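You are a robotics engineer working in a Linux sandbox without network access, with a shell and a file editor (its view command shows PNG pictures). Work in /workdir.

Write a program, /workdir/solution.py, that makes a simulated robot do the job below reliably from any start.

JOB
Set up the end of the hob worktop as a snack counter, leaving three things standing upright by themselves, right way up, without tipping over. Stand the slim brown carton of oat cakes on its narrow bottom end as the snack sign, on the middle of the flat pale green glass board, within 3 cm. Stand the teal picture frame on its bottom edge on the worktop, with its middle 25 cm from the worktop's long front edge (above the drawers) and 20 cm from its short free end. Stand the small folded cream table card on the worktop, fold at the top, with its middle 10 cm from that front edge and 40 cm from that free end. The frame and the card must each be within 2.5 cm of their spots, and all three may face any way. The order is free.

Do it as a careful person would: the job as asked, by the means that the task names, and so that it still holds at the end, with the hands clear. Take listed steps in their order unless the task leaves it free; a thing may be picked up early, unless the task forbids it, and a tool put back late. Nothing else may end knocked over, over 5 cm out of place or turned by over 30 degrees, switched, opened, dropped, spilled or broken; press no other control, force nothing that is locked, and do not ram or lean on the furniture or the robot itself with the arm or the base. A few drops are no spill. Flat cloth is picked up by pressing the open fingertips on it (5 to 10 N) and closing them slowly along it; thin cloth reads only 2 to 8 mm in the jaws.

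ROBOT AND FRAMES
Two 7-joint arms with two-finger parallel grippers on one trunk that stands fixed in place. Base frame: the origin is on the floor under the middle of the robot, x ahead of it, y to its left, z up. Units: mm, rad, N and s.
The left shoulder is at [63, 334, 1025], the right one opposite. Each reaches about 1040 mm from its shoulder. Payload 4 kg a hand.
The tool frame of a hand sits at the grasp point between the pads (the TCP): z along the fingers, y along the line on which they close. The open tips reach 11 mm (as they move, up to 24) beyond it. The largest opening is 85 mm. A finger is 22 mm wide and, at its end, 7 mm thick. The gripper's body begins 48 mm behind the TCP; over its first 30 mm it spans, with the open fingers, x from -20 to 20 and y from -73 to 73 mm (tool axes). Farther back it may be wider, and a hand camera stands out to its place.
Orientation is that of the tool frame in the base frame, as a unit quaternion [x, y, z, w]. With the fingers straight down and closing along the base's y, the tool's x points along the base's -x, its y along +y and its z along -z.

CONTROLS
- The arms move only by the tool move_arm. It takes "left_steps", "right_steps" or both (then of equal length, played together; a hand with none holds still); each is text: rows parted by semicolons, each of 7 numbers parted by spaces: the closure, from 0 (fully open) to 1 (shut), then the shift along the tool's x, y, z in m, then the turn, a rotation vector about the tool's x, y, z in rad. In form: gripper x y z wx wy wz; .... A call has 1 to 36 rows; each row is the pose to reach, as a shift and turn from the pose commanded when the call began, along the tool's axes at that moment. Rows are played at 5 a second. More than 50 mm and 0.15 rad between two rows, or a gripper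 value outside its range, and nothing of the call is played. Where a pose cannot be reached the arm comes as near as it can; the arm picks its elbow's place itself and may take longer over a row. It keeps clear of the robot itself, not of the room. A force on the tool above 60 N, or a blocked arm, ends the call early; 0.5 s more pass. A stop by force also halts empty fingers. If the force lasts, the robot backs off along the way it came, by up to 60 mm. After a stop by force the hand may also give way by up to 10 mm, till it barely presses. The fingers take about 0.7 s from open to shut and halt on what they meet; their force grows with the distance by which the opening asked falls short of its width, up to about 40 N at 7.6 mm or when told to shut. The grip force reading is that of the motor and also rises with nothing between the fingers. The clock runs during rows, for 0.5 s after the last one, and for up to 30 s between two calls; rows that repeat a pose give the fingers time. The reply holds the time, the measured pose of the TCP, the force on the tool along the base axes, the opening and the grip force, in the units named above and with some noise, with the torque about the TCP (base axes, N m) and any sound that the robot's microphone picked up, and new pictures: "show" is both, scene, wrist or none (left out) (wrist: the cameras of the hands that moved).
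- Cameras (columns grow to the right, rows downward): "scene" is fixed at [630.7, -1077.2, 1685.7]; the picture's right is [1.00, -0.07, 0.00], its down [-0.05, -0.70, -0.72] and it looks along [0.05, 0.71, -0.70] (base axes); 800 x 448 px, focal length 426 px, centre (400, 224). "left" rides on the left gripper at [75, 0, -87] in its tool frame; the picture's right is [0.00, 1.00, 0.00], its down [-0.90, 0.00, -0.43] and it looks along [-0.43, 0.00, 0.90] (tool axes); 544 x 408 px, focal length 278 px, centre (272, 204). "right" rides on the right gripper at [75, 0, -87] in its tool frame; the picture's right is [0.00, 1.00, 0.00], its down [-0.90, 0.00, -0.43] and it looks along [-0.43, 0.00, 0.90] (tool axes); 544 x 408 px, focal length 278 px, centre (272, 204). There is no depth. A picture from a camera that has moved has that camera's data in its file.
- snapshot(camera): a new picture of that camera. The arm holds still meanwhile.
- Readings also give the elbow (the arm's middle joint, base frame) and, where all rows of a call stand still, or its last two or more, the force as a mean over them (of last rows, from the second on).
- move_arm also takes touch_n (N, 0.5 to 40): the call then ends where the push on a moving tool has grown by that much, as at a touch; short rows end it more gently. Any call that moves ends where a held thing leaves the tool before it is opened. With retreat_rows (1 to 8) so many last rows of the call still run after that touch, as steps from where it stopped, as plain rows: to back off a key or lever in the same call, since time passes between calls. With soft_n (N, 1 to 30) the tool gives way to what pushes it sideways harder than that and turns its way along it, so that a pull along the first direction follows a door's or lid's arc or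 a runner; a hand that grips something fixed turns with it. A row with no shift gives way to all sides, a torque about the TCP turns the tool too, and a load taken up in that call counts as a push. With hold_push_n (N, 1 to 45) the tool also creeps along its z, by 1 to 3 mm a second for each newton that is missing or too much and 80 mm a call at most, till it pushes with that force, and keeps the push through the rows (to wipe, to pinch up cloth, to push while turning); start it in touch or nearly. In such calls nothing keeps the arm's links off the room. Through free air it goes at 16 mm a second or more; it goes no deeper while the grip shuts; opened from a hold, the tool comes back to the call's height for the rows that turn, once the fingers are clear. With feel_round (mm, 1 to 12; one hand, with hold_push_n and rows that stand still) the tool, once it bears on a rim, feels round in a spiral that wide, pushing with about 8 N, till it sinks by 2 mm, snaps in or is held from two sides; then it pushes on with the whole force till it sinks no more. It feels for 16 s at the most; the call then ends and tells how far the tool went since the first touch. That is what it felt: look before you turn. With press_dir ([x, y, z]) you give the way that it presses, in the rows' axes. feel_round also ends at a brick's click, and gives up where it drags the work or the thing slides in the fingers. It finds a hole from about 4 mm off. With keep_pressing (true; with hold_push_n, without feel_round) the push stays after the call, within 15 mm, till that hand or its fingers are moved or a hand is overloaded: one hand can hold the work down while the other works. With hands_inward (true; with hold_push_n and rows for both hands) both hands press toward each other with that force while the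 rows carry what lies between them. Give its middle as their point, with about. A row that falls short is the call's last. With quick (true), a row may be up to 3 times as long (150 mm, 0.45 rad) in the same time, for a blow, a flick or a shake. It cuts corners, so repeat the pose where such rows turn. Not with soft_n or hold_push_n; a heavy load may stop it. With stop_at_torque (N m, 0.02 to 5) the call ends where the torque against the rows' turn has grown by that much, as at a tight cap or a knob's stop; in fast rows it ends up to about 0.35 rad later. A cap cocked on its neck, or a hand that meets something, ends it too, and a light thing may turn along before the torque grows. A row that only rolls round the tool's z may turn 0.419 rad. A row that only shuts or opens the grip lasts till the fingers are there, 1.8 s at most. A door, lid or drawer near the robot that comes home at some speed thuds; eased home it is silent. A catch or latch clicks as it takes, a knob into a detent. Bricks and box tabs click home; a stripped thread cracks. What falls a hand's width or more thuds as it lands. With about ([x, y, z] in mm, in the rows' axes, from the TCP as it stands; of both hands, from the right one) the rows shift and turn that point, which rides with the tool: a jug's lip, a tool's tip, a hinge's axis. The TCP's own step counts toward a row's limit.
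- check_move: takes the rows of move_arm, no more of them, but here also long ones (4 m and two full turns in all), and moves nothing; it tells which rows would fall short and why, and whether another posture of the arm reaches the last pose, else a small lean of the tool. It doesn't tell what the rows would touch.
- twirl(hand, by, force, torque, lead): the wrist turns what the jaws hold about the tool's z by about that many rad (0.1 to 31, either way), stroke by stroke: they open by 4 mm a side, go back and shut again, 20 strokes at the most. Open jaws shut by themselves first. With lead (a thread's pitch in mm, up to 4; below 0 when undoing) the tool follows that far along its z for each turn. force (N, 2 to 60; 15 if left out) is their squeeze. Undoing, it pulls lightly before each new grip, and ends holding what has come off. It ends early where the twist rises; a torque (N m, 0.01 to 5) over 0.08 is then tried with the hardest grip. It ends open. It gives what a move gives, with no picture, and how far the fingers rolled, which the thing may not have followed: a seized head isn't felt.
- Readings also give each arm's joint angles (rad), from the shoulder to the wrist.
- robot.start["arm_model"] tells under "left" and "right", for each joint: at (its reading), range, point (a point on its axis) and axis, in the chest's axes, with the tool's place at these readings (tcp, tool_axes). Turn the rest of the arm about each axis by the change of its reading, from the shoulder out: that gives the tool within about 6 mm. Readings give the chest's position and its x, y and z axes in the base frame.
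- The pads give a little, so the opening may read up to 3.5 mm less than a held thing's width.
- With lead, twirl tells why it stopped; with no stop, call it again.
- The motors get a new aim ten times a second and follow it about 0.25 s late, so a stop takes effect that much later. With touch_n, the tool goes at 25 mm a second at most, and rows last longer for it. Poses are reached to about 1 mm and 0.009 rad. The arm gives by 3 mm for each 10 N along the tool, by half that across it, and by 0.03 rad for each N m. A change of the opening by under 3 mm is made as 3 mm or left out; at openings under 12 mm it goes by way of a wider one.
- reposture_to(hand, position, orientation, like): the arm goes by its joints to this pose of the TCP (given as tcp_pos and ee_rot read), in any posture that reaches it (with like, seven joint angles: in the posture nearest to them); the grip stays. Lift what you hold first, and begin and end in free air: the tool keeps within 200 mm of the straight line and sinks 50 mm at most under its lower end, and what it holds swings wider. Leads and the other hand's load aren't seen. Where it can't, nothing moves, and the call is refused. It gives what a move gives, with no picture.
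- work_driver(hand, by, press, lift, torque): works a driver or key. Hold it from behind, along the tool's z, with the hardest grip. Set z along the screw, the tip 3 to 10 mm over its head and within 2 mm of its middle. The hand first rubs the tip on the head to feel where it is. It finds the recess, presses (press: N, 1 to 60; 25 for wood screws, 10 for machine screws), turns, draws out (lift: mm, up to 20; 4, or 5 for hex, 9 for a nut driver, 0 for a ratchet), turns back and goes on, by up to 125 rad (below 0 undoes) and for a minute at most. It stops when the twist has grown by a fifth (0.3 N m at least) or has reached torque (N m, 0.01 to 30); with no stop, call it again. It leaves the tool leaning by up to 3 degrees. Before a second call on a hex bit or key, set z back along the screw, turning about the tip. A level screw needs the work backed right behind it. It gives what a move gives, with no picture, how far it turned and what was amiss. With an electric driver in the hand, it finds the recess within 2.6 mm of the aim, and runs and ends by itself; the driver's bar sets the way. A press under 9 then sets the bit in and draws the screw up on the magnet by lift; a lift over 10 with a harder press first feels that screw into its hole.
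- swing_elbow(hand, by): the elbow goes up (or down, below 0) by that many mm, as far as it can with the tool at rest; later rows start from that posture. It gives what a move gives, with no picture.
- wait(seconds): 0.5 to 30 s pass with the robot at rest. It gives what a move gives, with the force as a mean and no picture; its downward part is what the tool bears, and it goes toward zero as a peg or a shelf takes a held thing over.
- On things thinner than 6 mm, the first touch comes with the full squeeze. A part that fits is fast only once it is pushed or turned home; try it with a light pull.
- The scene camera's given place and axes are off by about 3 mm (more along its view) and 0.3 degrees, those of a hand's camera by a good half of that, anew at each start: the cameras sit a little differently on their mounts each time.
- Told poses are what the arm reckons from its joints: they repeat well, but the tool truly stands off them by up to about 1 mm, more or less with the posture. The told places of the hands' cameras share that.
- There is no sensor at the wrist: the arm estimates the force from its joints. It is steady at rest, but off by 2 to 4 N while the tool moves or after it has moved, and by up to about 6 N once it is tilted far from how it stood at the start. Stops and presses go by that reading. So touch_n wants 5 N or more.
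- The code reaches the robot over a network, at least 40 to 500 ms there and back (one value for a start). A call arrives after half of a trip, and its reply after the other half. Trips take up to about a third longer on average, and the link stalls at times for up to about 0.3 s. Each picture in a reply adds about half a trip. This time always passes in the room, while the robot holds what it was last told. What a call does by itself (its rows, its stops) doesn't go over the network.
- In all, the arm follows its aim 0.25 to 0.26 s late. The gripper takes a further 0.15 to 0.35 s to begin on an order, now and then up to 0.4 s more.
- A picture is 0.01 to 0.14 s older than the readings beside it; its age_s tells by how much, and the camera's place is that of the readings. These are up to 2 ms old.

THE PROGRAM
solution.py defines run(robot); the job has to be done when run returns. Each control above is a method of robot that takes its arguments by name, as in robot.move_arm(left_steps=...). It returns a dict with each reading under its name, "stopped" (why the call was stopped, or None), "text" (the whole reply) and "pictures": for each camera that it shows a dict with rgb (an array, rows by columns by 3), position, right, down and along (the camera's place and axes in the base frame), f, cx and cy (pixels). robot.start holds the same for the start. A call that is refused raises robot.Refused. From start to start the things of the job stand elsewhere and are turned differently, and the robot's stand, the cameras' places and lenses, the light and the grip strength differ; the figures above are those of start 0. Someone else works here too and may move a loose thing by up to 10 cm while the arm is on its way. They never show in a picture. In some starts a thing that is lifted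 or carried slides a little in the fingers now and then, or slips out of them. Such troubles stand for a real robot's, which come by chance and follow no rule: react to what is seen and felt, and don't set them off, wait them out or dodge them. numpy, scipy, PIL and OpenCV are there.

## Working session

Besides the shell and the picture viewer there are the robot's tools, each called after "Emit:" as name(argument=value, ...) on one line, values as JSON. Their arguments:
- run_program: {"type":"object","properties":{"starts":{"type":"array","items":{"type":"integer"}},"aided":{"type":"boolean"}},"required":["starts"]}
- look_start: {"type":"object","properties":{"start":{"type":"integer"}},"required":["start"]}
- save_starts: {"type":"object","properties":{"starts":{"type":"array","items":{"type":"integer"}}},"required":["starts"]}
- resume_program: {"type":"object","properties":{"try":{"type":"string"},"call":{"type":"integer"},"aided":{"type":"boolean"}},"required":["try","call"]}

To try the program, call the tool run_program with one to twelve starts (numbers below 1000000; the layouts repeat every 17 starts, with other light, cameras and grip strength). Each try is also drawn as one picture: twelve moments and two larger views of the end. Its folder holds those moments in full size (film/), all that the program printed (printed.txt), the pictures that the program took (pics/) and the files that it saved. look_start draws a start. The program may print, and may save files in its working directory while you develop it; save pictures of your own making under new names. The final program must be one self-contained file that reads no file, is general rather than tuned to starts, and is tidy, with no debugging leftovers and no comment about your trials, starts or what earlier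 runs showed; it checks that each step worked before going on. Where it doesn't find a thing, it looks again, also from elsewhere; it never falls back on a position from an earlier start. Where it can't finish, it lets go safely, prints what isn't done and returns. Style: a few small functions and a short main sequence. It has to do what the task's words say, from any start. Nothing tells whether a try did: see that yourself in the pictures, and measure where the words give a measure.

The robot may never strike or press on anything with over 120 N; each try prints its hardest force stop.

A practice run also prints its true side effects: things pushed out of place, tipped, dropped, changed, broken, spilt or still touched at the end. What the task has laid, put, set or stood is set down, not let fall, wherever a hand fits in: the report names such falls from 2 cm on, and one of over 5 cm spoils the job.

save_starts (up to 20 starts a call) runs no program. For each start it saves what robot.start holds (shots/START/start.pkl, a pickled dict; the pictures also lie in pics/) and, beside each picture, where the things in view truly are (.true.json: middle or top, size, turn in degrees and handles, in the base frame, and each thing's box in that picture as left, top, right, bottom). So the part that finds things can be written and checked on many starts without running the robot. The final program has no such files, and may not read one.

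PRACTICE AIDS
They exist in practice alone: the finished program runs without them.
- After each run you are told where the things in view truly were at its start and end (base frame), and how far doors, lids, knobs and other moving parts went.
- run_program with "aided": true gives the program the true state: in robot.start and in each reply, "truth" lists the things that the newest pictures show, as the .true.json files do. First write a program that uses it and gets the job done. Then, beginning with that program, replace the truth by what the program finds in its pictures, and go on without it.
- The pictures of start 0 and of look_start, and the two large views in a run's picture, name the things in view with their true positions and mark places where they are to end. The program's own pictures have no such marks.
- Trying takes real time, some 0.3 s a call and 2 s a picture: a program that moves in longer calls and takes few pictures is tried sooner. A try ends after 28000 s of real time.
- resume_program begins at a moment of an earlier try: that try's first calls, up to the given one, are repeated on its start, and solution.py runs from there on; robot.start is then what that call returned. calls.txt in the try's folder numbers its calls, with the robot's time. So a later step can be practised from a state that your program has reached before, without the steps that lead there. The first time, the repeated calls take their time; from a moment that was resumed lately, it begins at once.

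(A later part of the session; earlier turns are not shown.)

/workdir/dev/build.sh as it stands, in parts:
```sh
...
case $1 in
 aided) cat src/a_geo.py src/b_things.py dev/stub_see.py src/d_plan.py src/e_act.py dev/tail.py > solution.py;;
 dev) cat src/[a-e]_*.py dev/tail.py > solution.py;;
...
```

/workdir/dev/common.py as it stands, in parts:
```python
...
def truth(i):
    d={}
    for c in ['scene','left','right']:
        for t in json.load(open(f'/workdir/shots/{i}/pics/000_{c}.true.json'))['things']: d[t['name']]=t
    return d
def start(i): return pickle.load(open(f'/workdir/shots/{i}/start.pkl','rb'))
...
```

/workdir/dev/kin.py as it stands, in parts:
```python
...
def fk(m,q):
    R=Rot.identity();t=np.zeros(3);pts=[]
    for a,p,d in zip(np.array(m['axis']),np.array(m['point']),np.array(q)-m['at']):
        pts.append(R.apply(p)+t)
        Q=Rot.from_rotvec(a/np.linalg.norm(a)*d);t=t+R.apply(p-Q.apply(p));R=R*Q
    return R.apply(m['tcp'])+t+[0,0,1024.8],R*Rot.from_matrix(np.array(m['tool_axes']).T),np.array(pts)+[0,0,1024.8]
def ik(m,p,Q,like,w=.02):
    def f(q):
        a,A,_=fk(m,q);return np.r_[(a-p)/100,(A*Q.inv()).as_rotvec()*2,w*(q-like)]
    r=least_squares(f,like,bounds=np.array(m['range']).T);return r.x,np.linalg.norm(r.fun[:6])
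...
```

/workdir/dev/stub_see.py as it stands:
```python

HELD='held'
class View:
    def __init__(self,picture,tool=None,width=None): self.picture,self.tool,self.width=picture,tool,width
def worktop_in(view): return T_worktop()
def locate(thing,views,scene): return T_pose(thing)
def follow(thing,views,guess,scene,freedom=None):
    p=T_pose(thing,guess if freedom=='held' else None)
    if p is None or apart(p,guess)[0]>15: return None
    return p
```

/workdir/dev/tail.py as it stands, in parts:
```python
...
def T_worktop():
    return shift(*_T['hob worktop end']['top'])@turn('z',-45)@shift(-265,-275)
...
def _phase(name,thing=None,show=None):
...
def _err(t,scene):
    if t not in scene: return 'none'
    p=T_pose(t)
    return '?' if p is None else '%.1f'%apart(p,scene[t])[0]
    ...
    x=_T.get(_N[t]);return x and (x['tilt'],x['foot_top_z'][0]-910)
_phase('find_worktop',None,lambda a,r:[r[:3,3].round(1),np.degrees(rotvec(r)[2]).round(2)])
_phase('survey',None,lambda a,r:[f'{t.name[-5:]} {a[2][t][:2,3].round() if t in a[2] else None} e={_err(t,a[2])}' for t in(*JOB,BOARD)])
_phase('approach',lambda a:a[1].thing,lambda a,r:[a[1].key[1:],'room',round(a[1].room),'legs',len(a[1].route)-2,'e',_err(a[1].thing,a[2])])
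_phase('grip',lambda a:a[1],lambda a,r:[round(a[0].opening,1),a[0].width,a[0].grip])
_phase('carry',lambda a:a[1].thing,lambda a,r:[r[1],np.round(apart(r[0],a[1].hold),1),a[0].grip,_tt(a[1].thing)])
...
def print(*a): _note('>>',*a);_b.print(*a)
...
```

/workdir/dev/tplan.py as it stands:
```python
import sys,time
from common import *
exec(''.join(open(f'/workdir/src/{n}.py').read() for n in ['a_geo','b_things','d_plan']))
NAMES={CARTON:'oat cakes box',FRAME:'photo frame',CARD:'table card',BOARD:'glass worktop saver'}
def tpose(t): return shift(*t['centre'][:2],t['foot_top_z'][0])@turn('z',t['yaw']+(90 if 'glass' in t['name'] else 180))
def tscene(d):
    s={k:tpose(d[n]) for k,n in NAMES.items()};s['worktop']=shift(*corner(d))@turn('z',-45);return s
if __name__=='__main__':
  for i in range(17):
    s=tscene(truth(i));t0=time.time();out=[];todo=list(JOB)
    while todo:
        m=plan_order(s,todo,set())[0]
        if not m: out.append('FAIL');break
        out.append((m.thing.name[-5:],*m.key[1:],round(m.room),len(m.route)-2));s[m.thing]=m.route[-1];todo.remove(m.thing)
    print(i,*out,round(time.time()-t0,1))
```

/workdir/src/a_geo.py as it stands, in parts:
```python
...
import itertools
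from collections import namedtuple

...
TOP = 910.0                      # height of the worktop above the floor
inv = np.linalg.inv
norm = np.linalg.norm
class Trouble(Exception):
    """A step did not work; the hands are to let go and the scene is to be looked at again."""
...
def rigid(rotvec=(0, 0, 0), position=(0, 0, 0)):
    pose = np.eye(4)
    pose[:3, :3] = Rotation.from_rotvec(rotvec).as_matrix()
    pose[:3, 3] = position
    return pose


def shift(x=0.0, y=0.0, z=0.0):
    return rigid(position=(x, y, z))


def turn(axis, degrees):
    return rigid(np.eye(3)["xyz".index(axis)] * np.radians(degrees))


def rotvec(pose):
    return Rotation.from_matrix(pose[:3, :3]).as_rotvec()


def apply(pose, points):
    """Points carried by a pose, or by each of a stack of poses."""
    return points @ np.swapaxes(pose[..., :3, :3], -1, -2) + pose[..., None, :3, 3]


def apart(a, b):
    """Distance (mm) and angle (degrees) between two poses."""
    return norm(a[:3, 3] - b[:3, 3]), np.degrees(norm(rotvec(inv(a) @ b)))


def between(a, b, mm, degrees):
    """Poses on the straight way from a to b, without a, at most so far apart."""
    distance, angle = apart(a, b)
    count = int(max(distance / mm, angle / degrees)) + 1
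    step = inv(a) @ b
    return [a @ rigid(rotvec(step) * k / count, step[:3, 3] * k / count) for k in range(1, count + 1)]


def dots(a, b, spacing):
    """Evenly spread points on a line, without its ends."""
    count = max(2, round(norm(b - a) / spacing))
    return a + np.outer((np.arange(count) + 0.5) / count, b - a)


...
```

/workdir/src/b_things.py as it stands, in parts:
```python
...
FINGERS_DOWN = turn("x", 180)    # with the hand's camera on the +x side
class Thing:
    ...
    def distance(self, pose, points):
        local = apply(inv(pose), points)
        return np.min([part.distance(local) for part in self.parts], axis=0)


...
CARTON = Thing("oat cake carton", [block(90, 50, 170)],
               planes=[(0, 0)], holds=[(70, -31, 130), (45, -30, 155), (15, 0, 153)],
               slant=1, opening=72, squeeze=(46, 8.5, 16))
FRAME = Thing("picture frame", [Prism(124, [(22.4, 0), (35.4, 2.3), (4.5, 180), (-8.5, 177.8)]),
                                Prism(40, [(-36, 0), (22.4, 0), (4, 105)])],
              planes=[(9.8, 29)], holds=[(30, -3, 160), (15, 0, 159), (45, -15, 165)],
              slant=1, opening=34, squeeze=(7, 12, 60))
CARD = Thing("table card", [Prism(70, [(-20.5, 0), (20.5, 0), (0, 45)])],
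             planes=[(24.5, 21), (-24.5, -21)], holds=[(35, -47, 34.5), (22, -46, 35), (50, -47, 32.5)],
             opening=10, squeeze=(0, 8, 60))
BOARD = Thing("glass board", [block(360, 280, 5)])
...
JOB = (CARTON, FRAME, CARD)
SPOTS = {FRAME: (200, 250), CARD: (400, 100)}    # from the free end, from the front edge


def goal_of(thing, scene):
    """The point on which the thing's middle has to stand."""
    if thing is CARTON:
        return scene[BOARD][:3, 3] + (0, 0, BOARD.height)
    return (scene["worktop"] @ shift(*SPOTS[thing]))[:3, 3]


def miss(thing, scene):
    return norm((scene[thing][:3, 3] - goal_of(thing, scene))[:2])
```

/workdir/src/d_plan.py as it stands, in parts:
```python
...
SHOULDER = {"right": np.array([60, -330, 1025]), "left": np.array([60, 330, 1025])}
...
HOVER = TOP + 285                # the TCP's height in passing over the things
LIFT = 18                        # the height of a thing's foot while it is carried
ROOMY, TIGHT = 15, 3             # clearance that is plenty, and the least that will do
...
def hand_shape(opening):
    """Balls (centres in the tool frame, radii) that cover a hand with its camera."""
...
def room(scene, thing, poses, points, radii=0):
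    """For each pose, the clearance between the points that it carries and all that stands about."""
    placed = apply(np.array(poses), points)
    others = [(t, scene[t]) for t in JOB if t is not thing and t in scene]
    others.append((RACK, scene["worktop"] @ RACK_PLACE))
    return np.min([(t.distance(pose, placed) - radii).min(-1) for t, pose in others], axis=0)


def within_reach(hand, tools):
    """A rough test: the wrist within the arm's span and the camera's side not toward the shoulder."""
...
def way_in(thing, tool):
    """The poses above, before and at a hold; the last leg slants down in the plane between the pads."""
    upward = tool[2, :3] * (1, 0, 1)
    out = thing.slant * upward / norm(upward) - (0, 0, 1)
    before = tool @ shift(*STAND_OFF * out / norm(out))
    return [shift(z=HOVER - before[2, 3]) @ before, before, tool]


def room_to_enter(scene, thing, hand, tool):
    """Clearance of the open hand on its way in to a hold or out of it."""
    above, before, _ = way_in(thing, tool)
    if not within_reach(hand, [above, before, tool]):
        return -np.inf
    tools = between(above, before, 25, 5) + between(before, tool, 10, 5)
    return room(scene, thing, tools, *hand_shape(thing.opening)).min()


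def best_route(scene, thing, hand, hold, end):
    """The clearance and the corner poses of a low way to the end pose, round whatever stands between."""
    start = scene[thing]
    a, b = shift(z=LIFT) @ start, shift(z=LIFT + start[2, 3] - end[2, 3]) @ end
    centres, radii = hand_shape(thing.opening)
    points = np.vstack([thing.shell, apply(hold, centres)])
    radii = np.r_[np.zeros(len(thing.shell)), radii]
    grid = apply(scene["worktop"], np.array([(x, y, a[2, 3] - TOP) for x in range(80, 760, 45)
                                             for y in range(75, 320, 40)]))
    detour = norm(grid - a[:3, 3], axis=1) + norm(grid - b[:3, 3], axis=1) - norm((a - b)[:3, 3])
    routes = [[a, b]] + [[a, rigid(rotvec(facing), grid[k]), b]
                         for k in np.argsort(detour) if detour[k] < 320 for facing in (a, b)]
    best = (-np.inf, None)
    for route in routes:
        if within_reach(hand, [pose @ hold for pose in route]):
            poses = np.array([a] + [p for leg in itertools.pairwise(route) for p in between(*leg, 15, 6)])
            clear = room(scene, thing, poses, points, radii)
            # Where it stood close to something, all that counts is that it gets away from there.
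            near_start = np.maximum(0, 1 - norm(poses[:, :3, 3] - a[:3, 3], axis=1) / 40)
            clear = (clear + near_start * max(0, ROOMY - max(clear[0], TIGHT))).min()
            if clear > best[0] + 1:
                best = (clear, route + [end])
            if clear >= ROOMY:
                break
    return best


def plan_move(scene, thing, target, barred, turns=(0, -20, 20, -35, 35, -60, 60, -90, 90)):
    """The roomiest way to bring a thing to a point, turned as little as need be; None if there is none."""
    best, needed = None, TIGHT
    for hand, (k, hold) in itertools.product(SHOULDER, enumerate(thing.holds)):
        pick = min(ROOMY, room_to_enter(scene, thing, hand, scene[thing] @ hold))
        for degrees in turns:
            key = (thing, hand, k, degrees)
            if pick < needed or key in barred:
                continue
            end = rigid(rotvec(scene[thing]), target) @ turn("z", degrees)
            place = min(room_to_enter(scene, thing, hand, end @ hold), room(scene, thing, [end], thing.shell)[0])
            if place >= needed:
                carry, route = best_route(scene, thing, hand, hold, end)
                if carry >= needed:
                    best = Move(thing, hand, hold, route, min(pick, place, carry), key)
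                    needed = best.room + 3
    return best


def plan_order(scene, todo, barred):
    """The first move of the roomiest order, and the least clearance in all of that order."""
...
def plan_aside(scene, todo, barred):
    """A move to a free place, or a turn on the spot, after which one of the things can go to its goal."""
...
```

```bash
cd /workdir && grep -H -E "CHECK|>>" runs/0{09,10,14,20}*/log.txt | grep -v "not done: \[\]" | cut -c1-260; grep -h approach runs/0{09,10,14,20}*/log.txt | grep room | sed 's/.*approach//; s/room.*legs/legs/; s/ e .*//' | sort | uniq -c; cat dev/kin.py dev/t_reach.py
```

```text
runs/010_start23/log.txt:>> the table card slid in the fingers
runs/010_start23/log.txt:>> the table card slid in the fingers
runs/010_start23/log.txt:>> the table card slid in the fingers
runs/010_start23/log.txt:>> the table card slid in the fingers
runs/010_start26/log.txt:>> the table card slid in the fingers
runs/014_start28/log.txt:>> the table card slid in the fingers
runs/014_start28/log.txt:>> the table card slid in the fingers
runs/014_start30/log.txt:>> the table card slid in the fingers
runs/014_start31/log.txt:>> the table card slid in the fingers
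runs/014_start33/log.txt:>> the oat cake carton slid in the fingers
runs/020_start34/log.txt:>> the oat cake carton slid in the fingers
runs/020_start46/log.txt:>> the table card is no longer where it was
     20  oat cakes box ('right', 0, -20) legs 1
      1  oat cakes box ('right', 0, -20) legs 2
      2  oat cakes box ('right', 0, -35) legs 1
      1  oat cakes box ('right', 0, 0) legs 1
     14  photo frame ('right', 0, 0) legs 1
      7  photo frame ('right', 0, 0) legs 2
      1  photo frame ('right', 4, 0) legs 1
      1  table card ('right', 0, -20) legs 2
      8  table card ('right', 0, 0) legs 1
      9  table card ('right', 0, 0) legs 2
      8  table card ('right', 2, 0) legs 1
      2  table card ('right', 2, 0) legs 2
      1  table card ('right', 6, 35) legs 2
      1  table card ('right', 8, 20) legs 2
from common import *
from mlib import *
from scipy.optimize import least_squares
def fk(m,q):
    R=Rot.identity();t=np.zeros(3);pts=[]
    for a,p,d in zip(np.array(m['axis']),np.array(m['point']),np.array(q)-m['at']):
        pts.append(R.apply(p)+t)
        Q=Rot.from_rotvec(a/np.linalg.norm(a)*d);t=t+R.apply(p-Q.apply(p));R=R*Q
    return R.apply(m['tcp'])+t+[0,0,1024.8],R*Rot.from_matrix(np.array(m['tool_axes']).T),np.array(pts)+[0,0,1024.8]
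def ik(m,p,Q,like,w=.02):
    def f(q):
        a,A,_=fk(m,q);return np.r_[(a-p)/100,(A*Q.inv()).as_rotvec()*2,w*(q-like)]
    r=least_squares(f,like,bounds=np.array(m['range']).T);return r.x,np.linalg.norm(r.fun[:6])
if __name__=='__main__':
    M=start(2)['arm_model'];c=corner(truth(2));W=lambda u,v,h:c+u*U+v*V+h*Z;rad=np.radians
    for i in range(17): s=start(i);print(i,s['left_joint angles'],s['right_joint angles'])
    for like in ([-1.2,.5,-1.2,1.6,0,1.2,0],[-.6,.3,-.6,1.6,0,1.2,0],[0,.3,0,1.6,0,1.2,0]):
      print()
      for n,p,Q in [('home',W(500,-120,320),top_axes(rad(45),rad(52))),('box',W(530,180,150),top_axes(rad(45),rad(68))),('board',W(840,160,150),top_axes(rad(10),rad(68))),('frame',W(200,250,160),top_axes(rad(45),rad(35))),('card',W(140,60,45),top_axes(rad(45),rad(10))),('card',W(80,260,45),top_axes(rad(45),rad(20)))]:
        q,e=ik(M['right'],p,Q,np.array(like));print(n,q.round(2),round(e,3),fk(M['right'],q)[2][3].round())
    for like in ([-1.2,.5,-1.2,1.6,0,1.2,0],[0,-.5,0,2,0,1.1,0],[-2,.6,-2,2,0,1.1,0],[-2,.6,2,2,0,1.1,0]):
        q,e=ik(M['left'],W(-130,220,340),top_axes(rad(-40),rad(55)),np.array(like));print('left',q.round(2),round(e,3),fk(M['left'],q)[2][[3,5]].round())
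from kin import *
from tplan import *
M=start(2)['arm_model']['right'];rg=np.array(M['range'])
def hold(t,side):
    a=np.radians(t);du=(27.5-22*np.sin(a))*np.tan(a)
    return shift(y=21.2*side)@turn('x',24.5*side)@shift(-35+du-23.7*np.sin(a)-11*np.cos(a),0,8.8+11*np.sin(a)+23.7*np.cos(a))@turn('y',-t)@FINGERS_DOWN
for i in [0,2,3,5,6,7,9,12,1,16,-1]:
    s=tscene(truth(max(i,0)));c=s[CARD] if i>=0 else rigid(rotvec(s[CARD]),goal_of(CARD,s))
    print(i,c[:2,3].round(),(inv(s['worktop'])@c)[:2,3].round())
    for t in (50,35,22):
      o=''
      for side in (1,-1):
        for back in (0,85):
          T=c@hold(t,side)@shift(z=-back);q,e=ik(M,T[:3,3],Rot.from_matrix(T[:3,:3]),np.array([-0.2,0.6,-0.8,1.5,0.3,0.8,0.0]),.005)
          w=T[:3,3]-309*T[:3,2];m=np.minimum(q-rg[:,0],rg[:,1]-q)
          o+=f" | e{e:.2f} m{m.min():.2f}J{m.argmin()+1} sp{norm(w-[60,-330,1025]):.0f} r{norm(w[:2]):.0f}"
      print('  ',t,o)
```

```bash
cd /workdir/dev && cat > t_look.py <<'E'
from kin import *
from tplan import *
M=start(2)['arm_model']['right'];rg=np.array(M['range'])
print(rg.T)
for L,like in [((330,-120,320,90,52),[-1.4,.6,-1.5,1.6,0,1.1,.6]),((640,-80,320,70,48),[-1.4,.6,-1.5,1.6,0,1.1,.6]),((640,-80,320,70,48),[-.2,.6,-.8,1.5,.3,.8,0]),((330,-120,320,90,52),[-.2,.6,-.8,1.5,.3,.8,0]),((450,60,310,90,35),[-.2,.6,-.8,1.5,.3,.8,0]),((200,40,300,90,35),[-.2,.6,-.8,1.5,.3,.8,0]),((780,-30,300,100,45),[-.2,.6,-.8,1.5,.3,.8,0])]:
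  print(L)
  for i in (0,1,5,9,12):
    s=tscene(truth(i));x,y,z,h,t=L
    T=s['worktop']@shift(x,y,z)@turn('z',h)@turn('y',-t)@FINGERS_DOWN
    q,e=ik(M,T[:3,3],Rot.from_matrix(T[:3,:3]),np.array(like),.005);m=np.minimum(q-rg[:,0],rg[:,1]-q);P=fk(M,q)[2]
    print('  ',i,q.round(2),f'e{e:.3f} m{m.min():.2f}J{m.argmin()+1}','elbow',P[3].round(),'wrist',P[5].round())
E
python3 t_look.py
```

```text
[[-3.05433 -2.19911 -3.05433  0.03491 -3.05433 -2.04204 -3.05433]
 [ 3.05433  2.19911  3.05433  2.53073  3.05433  2.04204  3.05433]]
(330, -120, 320, 90, 52)
   0 [-2.05  0.78 -2.36  1.85  0.11  1.05  0.53] e0.000 m0.68J4 elbow [ -89. -582. 1328.] wrist [ 195. -484. 1421.]
   1 [-1.95  0.69 -2.32  1.85  0.11  0.95  0.49] e0.000 m0.69J4 elbow [ -52. -569. 1353.] wrist [ 230. -448. 1421.]
   5 [-2.01  0.7  -2.49  1.92  0.14  0.92  0.34] e0.000 m0.57J3 elbow [ -69. -566. 1348.] wrist [ 195. -413. 1421.]
   9 [-2.05  0.78 -2.36  1.85  0.11  1.05  0.53] e0.000 m0.68J4 elbow [ -89. -582. 1328.] wrist [ 195. -484. 1421.]
   12 [-2.01  0.7  -2.49  1.92  0.14  0.92  0.34] e0.000 m0.57J3 elbow [ -69. -566. 1348.] wrist [ 195. -413. 1421.]
(640, -80, 320, 70, 48)
   0 [-1.35  0.61 -1.39  1.21  0.13  1.07  0.65] e0.000 m0.98J6 elbow [ 101. -563. 1373.] wrist [ 407. -599. 1437.]
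   1 [-1.21  0.6  -1.32  1.18  0.17  1.03  0.58] e0.000 m1.02J6 elbow [ 134. -551. 1375.] wrist [ 442. -563. 1437.]
   5 [-1.34  0.51 -1.41  1.34  0.1   0.95  0.57] e0.000 m1.09J6 elbow [  95. -528. 1395.] wrist [ 407. -528. 1437.]
   9 [-1.35  0.61 -1.39  1.21  0.13  1.07  0.65] e0.000 m0.98J6 elbow [ 101. -563. 1373.] wrist [ 407. -599. 1437.]
   12 [-1.34  0.51 -1.41  1.34  0.1   0.95  0.57] e0.000 m1.09J6 elbow [  95. -528. 1395.] wrist [ 407. -528. 1437.]
(640, -80, 320, 70, 48)
   0 [-1.35  0.59 -1.35  1.21  0.1   1.06  0.68] e0.000 m0.98J6 elbow [ 101. -557. 1377.] wrist [ 407. -599. 1437.]
   1 [-1.19  0.57 -1.25  1.18  0.08  1.02  0.63] e0.000 m1.02J6 elbow [ 133. -539. 1383.] wrist [ 442. -563. 1437.]
   5 [-1.34  0.53 -1.44  1.34  0.13  0.96  0.54] e0.000 m1.09J6 elbow [  96. -533. 1392.] wrist [ 407. -528. 1437.]
   9 [-1.35  0.59 -1.35  1.21  0.1   1.06  0.68] e0.000 m0.98J6 elbow [ 101. -557. 1377.] wrist [ 407. -599. 1437.]
   12 [-1.34  0.53 -1.44  1.34  0.13  0.96  0.54] e0.000 m1.09J6 elbow [  96. -533. 1392.] wrist [ 407. -528. 1437.]
(330, -120, 320, 90, 52)
   0 [ 0.79 -0.65  0.74  1.89 -0.2   1.07  0.82] e0.000 m0.64J4 elbow [-112. -512. 1363.] wrist [ 195. -484. 1421.]
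   1 [-0.19 -0.28  0.29  1.87 -0.81  1.3   1.39] e0.000 m0.66J4 elbow [ -54. -314. 1429.] wrist [ 230. -448. 1420.]
   5 [ 0.39 -0.49  0.45  1.95 -0.52  1.05  0.99] e0.000 m0.58J4 elbow [-118. -409. 1398.] wrist [ 195. -413. 1421.]
   9 [ 0.79 -0.65  0.74  1.89 -0.2   1.07  0.82] e0.000 m0.64J4 elbow [-112. -512. 1363.] wrist [ 195. -484. 1421.]
   12 [ 0.39 -0.49  0.45  1.95 -0.52  1.05  0.99] e0.000 m0.58J4 elbow [-118. -409. 1398.] wrist [ 195. -413. 1421.]
(450, 60, 310, 90, 35)
   0 [-0.89  0.4  -1.19  1.22  0.04  1.24  0.62] e0.000 m0.80J6 elbow [ 153. -460. 1414.] wrist [ 454. -394. 1474.]
   1 [-0.67  0.45 -1.08  1.12  0.11  1.25  0.53] e0.000 m0.80J6 elbow [ 196. -448. 1405.] wrist [ 489. -358. 1474.]
   5 [-0.7   0.36 -1.11  1.24  0.04  1.19  0.49] e0.000 m0.86J6 elbow [ 163. -428. 1421.] wrist [ 454. -323. 1474.]
   9 [-0.89  0.4  -1.19  1.22  0.04  1.24  0.62] e0.000 m0.80J6 elbow [ 153. -460. 1414.] wrist [ 454. -394. 1474.]
   12 [-0.7   0.36 -1.11  1.24  0.04  1.19  0.49] e0.000 m0.86J6 elbow [ 163. -428. 1421.] wrist [ 454. -323. 1474.]
(200, 40, 300, 90, 35)
   0 [-0.04 -0.22 -0.34  1.68 -0.37  1.12  0.53] e0.000 m0.85J4 elbow [ -33. -332. 1435.] wrist [ 263. -232. 1464.]
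   1 [-0.16 -0.1  -0.58  1.59 -0.29  1.07  0.42] e0.000 m0.94J4 elbow [  14. -329. 1443.] wrist [ 298. -196. 1464.]
   5 [-0.07 -0.13 -0.62  1.61 -0.23  1.05  0.26] e0.000 m0.93J4 elbow [ 1.000e+00 -3.330e+02  1.441e+03] wrist [ 263. -161. 1464.]
   9 [-0.04 -0.22 -0.34  1.68 -0.37  1.12  0.53] e0.000 m0.85J4 elbow [ -33. -332. 1435.] wrist [ 263. -232. 1464.]
   12 [-0.07 -0.13 -0.62  1.61 -0.23  1.05  0.26] e0.000 m0.93J4 elbow [ 1.000e+00 -3.330e+02  1.441e+03] wrist [ 263. -161. 1464.]
(780, -30, 300, 100, 45)
   0 [-0.61  1.03  2.14  0.03 -3.    1.81  1.17] e0.410 m0.00J4 elbow [ 349. -550. 1238.] wrist [ 562. -714. 1401.]
   1 [-0.54  1.03  2.16  0.03 -2.99  1.74  1.13] e0.446 m0.00J4 elbow [ 366. -529. 1235.] wrist [ 591. -678. 1396.]
   5 [-0.52  1.    1.94  0.03 -2.77  1.84  1.11] e0.218 m0.00J4 elbow [ 365. -519. 1246.] wrist [ 590. -660. 1413.]
   9 [-0.61  1.03  2.14  0.03 -3.    1.81  1.17] e0.410 m0.00J4 elbow [ 349. -550. 1238.] wrist [ 562. -714. 1401.]
   12 [-0.52  1.    1.94  0.03 -2.77  1.84  1.11] e0.218 m0.00J4 elbow [ 365. -519. 1246.] wrist [ 590. -660. 1413.]
```

```bash
cd /workdir && cp -r src dev/src_bak1 && python3 - <<'E'
import re
p='src/d_plan.py';s=open(p).read()
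s=s.replace('''def plan_move(scene, thing, target, barred, turns''','''def plan_move(scene, thing, target, barred, turns''')
s=s.replace('''        pick = min(ROOMY, room_to_enter(scene, thing, hand, scene[thing] @ hold))
        for degrees in turns:
            key = (thing, hand, k, degrees)
            if pick < needed or key in barred:
                continue
''','''        key = (thing, hand, k)
        pick = min(ROOMY, room_to_enter(scene, thing, hand, scene[thing] @ hold))
        for degrees in turns:
            if pick < needed or key in barred:
                break
''')
open(p,'w').write(s)
p='src/a_geo.py';s=open(p).read()
s=s.replace("from collections import namedtuple","from collections import Counter, namedtuple")
open(p,'w').write(s)
E
cat > src/e_act.py <<'E'


# ---------------------------------------------------------------- the arms

WORKING = [-0.2, 0.6, -0.8, 1.5, 0.3, 0.8, 0.0]      # joint angles: elbow up and out, far from the joints' ends
WATCHING = {"right": [-1.3, 0.55, -1.4, 1.4, 0.1, 1.05, 0.6], "left": [0.7, -0.6, 0.5, 1.9, 0.0, 1.2, 0.5]}
# The hand, and its place over the worktop (x, y, z, heading, tilt). The first three are always visited.
LOOKOUTS = [("right", 640, -80, 320, 70, 48), ("right", 430, -90, 320, 100, 48), ("left", -130, 200, 340, 5, 55),
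            ("right", 300, 30, 300, 100, 35), ("right", 500, 60, 310, 80, 32), ("right", 600, -60, 300, 105, 50)]


class Arm:
    """One arm, moved to poses in the base frame."""

    def __init__(self, robot, name):
        self.robot, self.name = robot, name
        self.opening, self.gains = 85.0, None
        self.read(robot.start)

    def read(self, reply):
        own = {key.removeprefix(f"{self.name}_"): value for key, value in reply.items()}
        self.pose = rigid(Rotation.from_quat(own["ee_rot"]).as_rotvec(), own["tcp_pos"])
        self.width, self.grip, self.stopped = own["grip_width"], own["gripper_force"], own["stopped"]

    def call(self, control, **arguments):
        try:
            return getattr(self.robot, control)(**arguments)
        except self.robot.Refused as refusal:
            raise Trouble(f"the {self.name} arm refused a move: {refusal}") from None

    def steps(self, poses):
        relative = [inv(self.pose) @ pose for pose in poses]
        rows = [[1 - self.opening / 85, *step[:3, 3] / 1000, *rotvec(step)] for step in relative]
        return {f"{self.name}_steps": "; ".join(" ".join(f"{x:.5f}" for x in row) for row in rows)}

    def go(self, target, speed=150, **options):
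        """Go straight to a pose at about so many mm a second, unless something stops the arm."""
        poses = between(self.pose, target, speed / 5, speed / 25)
        for first in range(0, len(poses), 35):
            self.read(self.call("move_arm", **self.steps(poses[first:first + 35]), **options))
            if self.stopped:
                break

    def reach(self, target, speed=150, **options):
        self.go(target, speed, **options)
        if self.stopped or apart(self.pose, target)[0] > 8:
            raise Trouble(f"the {self.name} hand did not get through: {self.stopped or 'out of reach'}")

    def rise(self):
        if self.pose[2, 3] < HOVER - 5:
            self.go(shift(z=HOVER - self.pose[2, 3]) @ self.pose)

    def swing(self, target, like):
        """Go by the joints, high above the things."""
        self.rise()
        if apart(self.pose, target)[0] > 5 or apart(self.pose, target)[1] > 2:
            self.read(self.call("reposture_to", hand=self.name, position=target[:3, 3].tolist(), like=like,
                                orientation=Rotation.from_matrix(target[:3, :3]).as_quat().tolist()))

    def can_follow(self, poses):
        return "fall short" not in self.call("check_move", **self.steps(poses))["text"]

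    def fingers(self, opening):
        """Set the opening; a springy thing may halt the fingers on their way, so the order is repeated."""
        self.opening = float(np.clip(opening, 0, 85))
        for _ in range(4):
            self.go(self.pose)
            if not self.stopped:
                break

    def look(self):
        picture = self.call("snapshot", camera=self.name)["pictures"][self.name]
        return View(picture, self.pose, self.width, self.gains)

    def look_from(self, worktop, x, y, z, heading, tilt):
        """Take a picture from a lookout; the first one also sets the camera's white balance."""
        self.swing(worktop @ shift(x, y, z) @ turn("z", heading) @ turn("y", -tilt) @ FINGERS_DOWN, WATCHING[self.name])
        if self.opening < 85:
            self.fingers(85)
        if self.gains is None:
            self.gains = white_balance(self.look(), worktop)
        return self.look()


# ---------------------------------------------------------------- handling

def approach(arm, move, scene):
    """Bring the open fingers round the thing in short steps, looking each time whether it is still there."""
    thing = move.thing
    arm.fingers(thing.opening)
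    for left in (None, 1, 0.75, 0.5, 0.25, 0):
        _, before, tool = way_in(thing, scene[thing] @ move.hold)
        if left == 1:
            arm.reach(before)
        elif left is not None:
            arm.reach(shift(*(before - tool)[:3, 3] * left) @ tool, speed=50, touch_n=9)
        seen = follow(thing, [arm.look()], scene[thing], scene)
        if seen is None or apart(seen, scene[thing])[0] > 12:
            raise Trouble(f"the {thing.name} is no longer where it was")
        if left:
            scene[thing] = seen


def check_route(arms, move, scene):
    """Make sure that nothing has been put in the way meanwhile."""
    views = [arm.look() for arm in arms.values()]
    for other in JOB:
        if other in scene and other is not move.thing and follow(other, views, scene[other], scene) is None:
            seen = locate(other, views, scene)
            if seen is not None and apart(seen, scene[other])[0] > 20:
                scene[other] = seen
                if room_along(scene, move.thing, move.hold, move.route) < 0:
                    raise Trouble(f"the {other.name} has been put in the way")


def grip(arm, thing):
    """Close the fingers until they squeeze firmly enough, but no more than the thing bears."""
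    opening, least, most = thing.squeeze
    for tries_left in (3, 2, 1, 0):
        arm.fingers(opening)
        if least <= arm.grip <= most or not tries_left:
            break
        opening += np.clip((arm.grip - (least + most) / 2) / 3, -1.2, 1.5)
        arm.fingers(arm.width + 5)
    if arm.grip < least / 2:
        raise Trouble(f"the fingers did not get hold of the {thing.name}")


def carry(arm, move, scene):
    """Lift the thing a little and take it along its route, watching whether it slides in the fingers.

    Returns the tool's pose in the thing's frame, and whether the route's end was reached.
    """
    thing = move.thing
    first = hold = inv(scene[thing]) @ arm.pose
    seen = follow(thing, [arm.look()], scene[thing], {}, HELD)
    if seen is None:
        return hold, False
    bias = inv(seen) @ scene[thing]      # of the camera: it takes what is seen to what is there
    corners = [shift(z=LIFT) @ scene[thing], *move.route[1:-1]]
    for pose in corners[:1] + along(corners, 28, 8):
        for _ in range(4):
            arm.go(pose @ hold, speed=50)
            seen = follow(thing, [arm.look()], arm.pose @ inv(bias @ hold), {}, HELD)
            if seen is None or arm.grip < 1:
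                return hold, False
            now = inv(seen @ bias) @ arm.pose
            if apart(now, hold)[0] > 2 or apart(now, hold)[1] > 1.5:
                hold = now
            if apart(hold, first)[0] > 9 or apart(hold, first)[1] > 8:
                return hold, False
            if not arm.stopped:
                break
        else:
            return hold, False
    return hold, True


def set_down(arm, thing, target):
    """Lower the held thing until it stands; the card is too light to be felt, so it goes by height alone."""
    if thing is CARD:
        arm.go(shift(z=0.3) @ target, speed=25, touch_n=6)
        return
    arm.go(shift(z=-4) @ target, speed=15, touch_n=5)
    if arm.stopped and arm.pose[2, 3] > target[2, 3] + 2:
        arm.go(shift(z=max(-6, target[2, 3] - 2 - arm.pose[2, 3])) @ arm.pose, speed=10, touch_n=5)


def withdraw(arm, thing):
    """Let go, and leave the way the hand came in."""
    if arm.opening < thing.opening:
        arm.fingers(thing.opening)
    if arm.pose[2, 3] < TOP + thing.height + 40:
        arm.go(way_in(thing, arm.pose)[1], speed=80)
    arm.rise()


def carry_out(arms, move, scene):
    """Take a thing, bring it to the end of its route and let go; after a slide, put it down where it is."""
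    thing, arm = move.thing, arms[move.hand]
    above, *way = way_in(thing, scene[thing] @ move.hold)
    tools = [pose @ move.hold for pose in move.route]
    arm.swing(above, WORKING)
    if not arm.can_follow(way + tools + way_in(thing, tools[-1])[::-1]):
        raise Trouble(f"the arm cannot follow that way with the {thing.name}")
    try:
        approach(arm, move, scene)
        check_route(arms, move, scene)
        grip(arm, thing)
        hold, arrived = carry(arm, move, scene)
        if arm.grip >= 1:
            set_down(arm, thing, (move.route[-1] if arrived else standing(arm.pose @ inv(hold), scene)) @ hold)
        if not arrived:
            raise Trouble(f"the {thing.name} slid in the fingers")
    finally:
        withdraw(arm, thing)


# ---------------------------------------------------------------- the job

def find_worktop(arm):
    """Look down on the worktop's corner, from several places if need be."""
    for x, y in ((380, 80), (400, 180), (340, 0), (470, 100)):
        arm.rise()
        arm.go(shift(x, y, HOVER) @ turn("y", 180))
        worktop = worktop_in([arm.look()])
        if worktop is not None:
            return worktop
    raise Trouble("the worktop's corner was not found")


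def survey(arms, worktop):
    """Find the things afresh; look from more places as long as one of them is not seen."""
    scene, views = {"worktop": worktop}, []
    for hand, *lookout in LOOKOUTS:
        views.append(arms[hand].look_from(worktop, *lookout))
        for thing in (FRAME, BOARD, CARTON, CARD) if len(views) >= 3 else ():
            pose = None if thing in scene else locate(thing, views, scene)
            if pose is not None:
                scene[thing] = pose
        if scene.keys() >= {BOARD, *JOB}:
            break
    return scene


def next_move(scene, setbacks):
    """The move to make next, without holds that have failed again and again; None if there is none."""
    barred = {key for key, count in setbacks.items() if count >= 3}
    todo = [thing for thing in JOB if REDO < miss(thing, scene) < np.inf]
    return todo and (plan_order(scene, todo, barred)[0] or plan_aside(scene, todo, barred))


def run(robot):
    arms = {name: Arm(robot, name) for name in SHOULDER}
    scene, setbacks = {}, Counter()
    try:
        worktop = find_worktop(arms["left"])
        for moves_left in range(16, -1, -1):
            scene = survey(arms, worktop)
            move = moves_left and next_move(scene, setbacks)
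            if not move:
                break
            try:
                carry_out(arms, move, scene)
            except Trouble as trouble:
                print(f"Looking again: {trouble}.")
                setbacks[move.key] += 1
    except Trouble as trouble:
        print(f"Stopping: {trouble}.")
    for thing in JOB:
        if miss(thing, scene) > REDO:
            print(f"Not done: the {thing.name} was not seen standing on its spot.")
E
python3 - <<'E'
p='/workdir/src/a_geo.py';s=open(p).read()
s=s.replace('''def dots(a, b, spacing):''','''def along(corners, mm, degrees):
    """Poses on the way through all the corners, without the first."""
    return [pose for leg in itertools.pairwise(corners) for pose in between(*leg, mm, degrees)]


def dots(a, b, spacing):''')
open(p,'w').write(s)

p='/workdir/src/b_things.py';s=open(p).read()
s=s.replace('''SPOTS = {FRAME: (200, 250), CARD: (400, 100)}    # from the free end, from the front edge
''','''SPOTS = {FRAME: (200, 250), CARD: (400, 100)}    # from the free end, from the front edge
REDO = 14                        # a thing seen farther than this from its spot is moved
''')
s=s.replace('''def miss(thing, scene):
    return norm((scene[thing][:3, 3] - goal_of(thing, scene))[:2])
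''','''def miss(thing, scene):
    """How far a thing stands from its spot; infinite if either has not been seen."""
    if thing not in scene or thing is CARTON and BOARD not in scene:
        return np.inf
    return norm((scene[thing][:3, 3] - goal_of(thing, scene))[:2])


def support(points, scene):
    """The height of what lies under each point: the board or the worktop."""
    if BOARD not in scene:
        return np.full(len(points), TOP)
    return TOP + BOARD.height * (BOARD.distance(scene[BOARD], points * (1, 1, 0) + (0, 0, TOP + 1)) < 0)


def standing(pose, scene):
    """The upright pose on whatever lies under a pose."""
    heading = np.arctan2(pose[1, 0], pose[0, 0])
    return rigid((0, 0, heading), (*pose[:2, 3], support(pose[None, :3, 3], scene)[0]))
''')
s=s.replace("opening=10, squeeze","opening=12, squeeze")
open(p,'w').write(s)

p='/workdir/src/d_plan.py';s=open(p).read()
old=s[s.index('def best_route'):s.index('def plan_move')]
new='''def room_along(scene, thing, hold, route):
    """Clearance of the thing and the hand on a route; close to its start they only have to get away."""
    centres, radii = hand_shape(thing.opening)
    points = np.vstack([thing.shell, apply(hold, centres)])
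    poses = np.array(route[:1] + along(route, 15, 6))
    clear = room(scene, thing, poses, points, np.r_[np.zeros(len(thing.shell)), radii])
    near_start = np.maximum(0, 1 - norm(poses[:, :3, 3] - route[0][:3, 3], axis=1) / 40)
    return (clear + near_start * max(0, ROOMY - max(clear[0], TIGHT))).min()


def best_route(scene, thing, hand, hold, end):
    """The clearance and the corner poses of a low way to the end pose, round whatever stands between."""
    start = scene[thing]
    a, b = shift(z=LIFT) @ start, shift(z=LIFT + start[2, 3] - end[2, 3]) @ end
    grid = apply(scene["worktop"], np.array([(x, y, a[2, 3] - TOP) for x in range(80, 760, 45)
                                             for y in range(75, 320, 40)]))
    detour = norm(grid - a[:3, 3], axis=1) + norm(grid - b[:3, 3], axis=1) - norm((a - b)[:3, 3])
    routes = [[a, b]] + [[a, rigid(rotvec(like), grid[k]), b]
                         for k in np.argsort(detour) if detour[k] < 320 for like in (a, b)]
    best = (-np.inf, None)
    for route in routes:
        if within_reach(hand, [pose @ hold for pose in route]):
            clear = room_along(scene, thing, hold, route)
            if clear > best[0] + 1:
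                best = (clear, route + [end])
            if clear >= ROOMY:
                break
    return best


'''
s=s.replace(old,new)
s=s.replace('''    above, before, _ = way_in(thing, tool)
    if not within_reach(hand, [above, before, tool]):
        return -np.inf
    tools = between(above, before, 25, 5) + between(before, tool, 10, 5)
    return room(scene, thing, tools, *hand_shape(thing.opening)).min()
''','''    way = way_in(thing, tool)
    if not within_reach(hand, way):
        return -np.inf
    return room(scene, thing, along(way, 14, 5), *hand_shape(thing.opening)).min()
''')
open(p,'w').write(s)

p='/workdir/dev/stub_see.py';s=open(p).read()
s=s.replace("def __init__(self,picture,tool=None,width=None)","def __init__(self,picture,tool=None,width=None,gains=None)")+"def white_balance(view,worktop): return np.ones(3)\n"
open(p,'w').write(s)
p='/workdir/dev/tail.py';s=open(p).read()
s=s.replace('''[f'{t.name[-5:]} {a[2][t][:2,3].round() if t in a[2] else None} e={_err(t,a[2])}' for t in(*JOB,BOARD)]''','''[f'{t.name[-5:]} {(inv(r["worktop"])@r[t])[:2,3].round() if t in r else None} e={_err(t,r)}' for t in(*JOB,BOARD)]''')
s=s.replace("_phase('grip'","_phase('check_route',lambda a:a[1].thing)\n_phase('grip'")
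s=s.replace("[r[:3,3].round(1),np.degrees(rotvec(r)[2]).round(2)]","[r[:3,3].round(1),np.degrees(rotvec(r)[2]).round(2),'e',(inv(T_worktop())@r)[:2,3].round(1)]")
open(p,'w').write(s)
E
python3 --version; sh dev/build.sh aided; cd dev; python3 tplan.py; sed -i 's/^for L,like in .*/for L,like in [(L,[-1.3, 0.55, -1.4, 1.4, 0.1, 1.05, 0.6]) for L in [(430,-90,320,100,48),(300,30,300,100,35),(500,60,310,80,32),(600,-60,300,105,50)]]:/; s/(0,1,5,9,12)/(0,1,5)/' t_look.py; python3 t_look.py
```

```text
Python 3.13.15
0 ('arton', 'right', 0, 15, 1) ('frame', 'right', 0, 15, 1) (' card', 'right', 8, 15, 2) 4.3
1 ('frame', 'right', 4, 13, 2) ('arton', 'right', 0, 15, 1) (' card', 'right', 0, 15, 1) 1.1
2 ('arton', 'right', 0, 15, 1) ('frame', 'right', 0, 15, 1) (' card', 'right', 2, 15, 1) 0.1
3 ('arton', 'right', 0, 13, 2) ('frame', 'right', 0, 15, 1) (' card', 'right', 0, 15, 1) 0.6
4 ('arton', 'right', 0, 15, 1) ('frame', 'right', 0, 15, 1) (' card', 'right', 0, 15, 1) 0.1
5 ('arton', 'right', 0, 15, 1) ('frame', 'right', 0, 15, 1) (' card', 'right', 0, 15, 2) 0.2
6 ('arton', 'right', 0, 15, 1) ('frame', 'right', 0, 15, 1) (' card', 'right', 0, 15, 2) 0.2
7 ('arton', 'right', 0, 15, 1) ('frame', 'right', 0, 15, 2) (' card', 'right', 0, 15, 1) 0.1
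8 ('arton', 'right', 0, 15, 1) ('frame', 'right', 0, 15, 1) (' card', 'right', 2, 15, 1) 0.1
9 ('arton', 'right', 0, 15, 1) ('frame', 'right', 0, 15, 1) (' card', 'right', 2, 15, 1) 0.1
10 ('arton', 'right', 0, 15, 1) ('frame', 'right', 0, 15, 2) (' card', 'right', 0, 15, 1) 0.2
11 ('arton', 'right', 0, 15, 1) ('frame', 'right', 0, 15, 2) (' card', 'right', 0, 15, 1) 0.2
12 ('arton', 'right', 0, 14, 1) ('frame', 'right', 0, 15, 1) (' card', 'right', 4, 12, 2) 2.9
13 ('arton', 'right', 0, 6, 1) ('frame', 'right', 0, 15, 2) (' card', 'right', 0, 15, 1) 0.9
14 ('arton', 'right', 0, 15, 1) ('frame', 'right', 4, 15, 1) (' card', 'right', 0, 15, 1) 0.1
15 ('arton', 'right', 0, 15, 1) ('frame', 'right', 0, 15, 2) (' card', 'right', 0, 15, 1) 0.4
16 ('arton', 'right', 0, 15, 1) ('frame', 'right', 0, 15, 2) (' card', 'right', 0, 15, 1) 0.1
[[-3.05433 -2.19911 -3.05433  0.03491 -3.05433 -2.04204 -3.05433]
 [ 3.05433  2.19911  3.05433  2.53073  3.05433  2.04204  3.05433]]
(430, -90, 320, 100, 48)
   0 [-1.64  0.69 -1.88  1.49  0.06  1.25  0.86] e0.000 m0.79J6 elbow [  28. -591. 1353.] wrist [ 328. -549. 1437.]
   1 [-1.51  0.64 -1.8   1.47  0.04  1.18  0.83] e0.000 m0.86J6 elbow [  63. -576. 1367.] wrist [ 363. -513. 1437.]
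   5 [-1.61  0.63 -1.96  1.59  0.06  1.12  0.73] e0.000 m0.92J6 elbow [  36. -572. 1368.] wrist [ 328. -478. 1437.]
(300, 30, 300, 100, 35)
   0 [-1.37  0.36 -1.86  1.54  0.05  1.17  0.54] e0.000 m0.87J6 elbow [  75. -474. 1420.] wrist [ 351. -329. 1464.]
   1 [-1.05  0.32 -1.57  1.45  0.02  1.14  0.53] e0.000 m0.90J6 elbow [ 112. -444. 1427.] wrist [ 386. -293. 1464.]
   5 [-1.18  0.25 -1.73  1.52 -0.02  1.1   0.47] e0.000 m0.94J6 elbow [  86. -425. 1434.] wrist [ 351. -258. 1464.]
(500, 60, 310, 80, 32)
   0 [-0.8   0.5  -1.22  1.09  0.28  1.31  0.37] e0.000 m0.73J6 elbow [ 188. -477. 1398.] wrist [ 481. -398. 1482.]
   1 [-0.6   0.55 -1.15  0.98  0.37  1.34  0.29] e0.000 m0.70J6 elbow [ 233. -460. 1386.] wrist [ 516. -362. 1483.]
   5 [-0.64  0.47 -1.19  1.11  0.33  1.27  0.22] e0.000 m0.77J6 elbow [ 202. -448. 1403.] wrist [ 481. -327. 1483.]
(600, -60, 300, 105, 50)
   0 [-1.11  0.88 -1.45  0.88  0.15  1.53  1.08] e0.000 m0.51J6 elbow [ 191. -622. 1299.] wrist [ 482. -665. 1409.]
   1 [-1.    0.88 -1.42  0.84  0.16  1.49  1.04] e0.000 m0.55J6 elbow [ 224. -604. 1299.] wrist [ 517. -629. 1409.]
   5 [-1.12  0.82 -1.49  1.07  0.12  1.36  0.99] e0.000 m0.68J6 elbow [ 182. -607. 1318.] wrist [ 482. -594. 1409.]
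```

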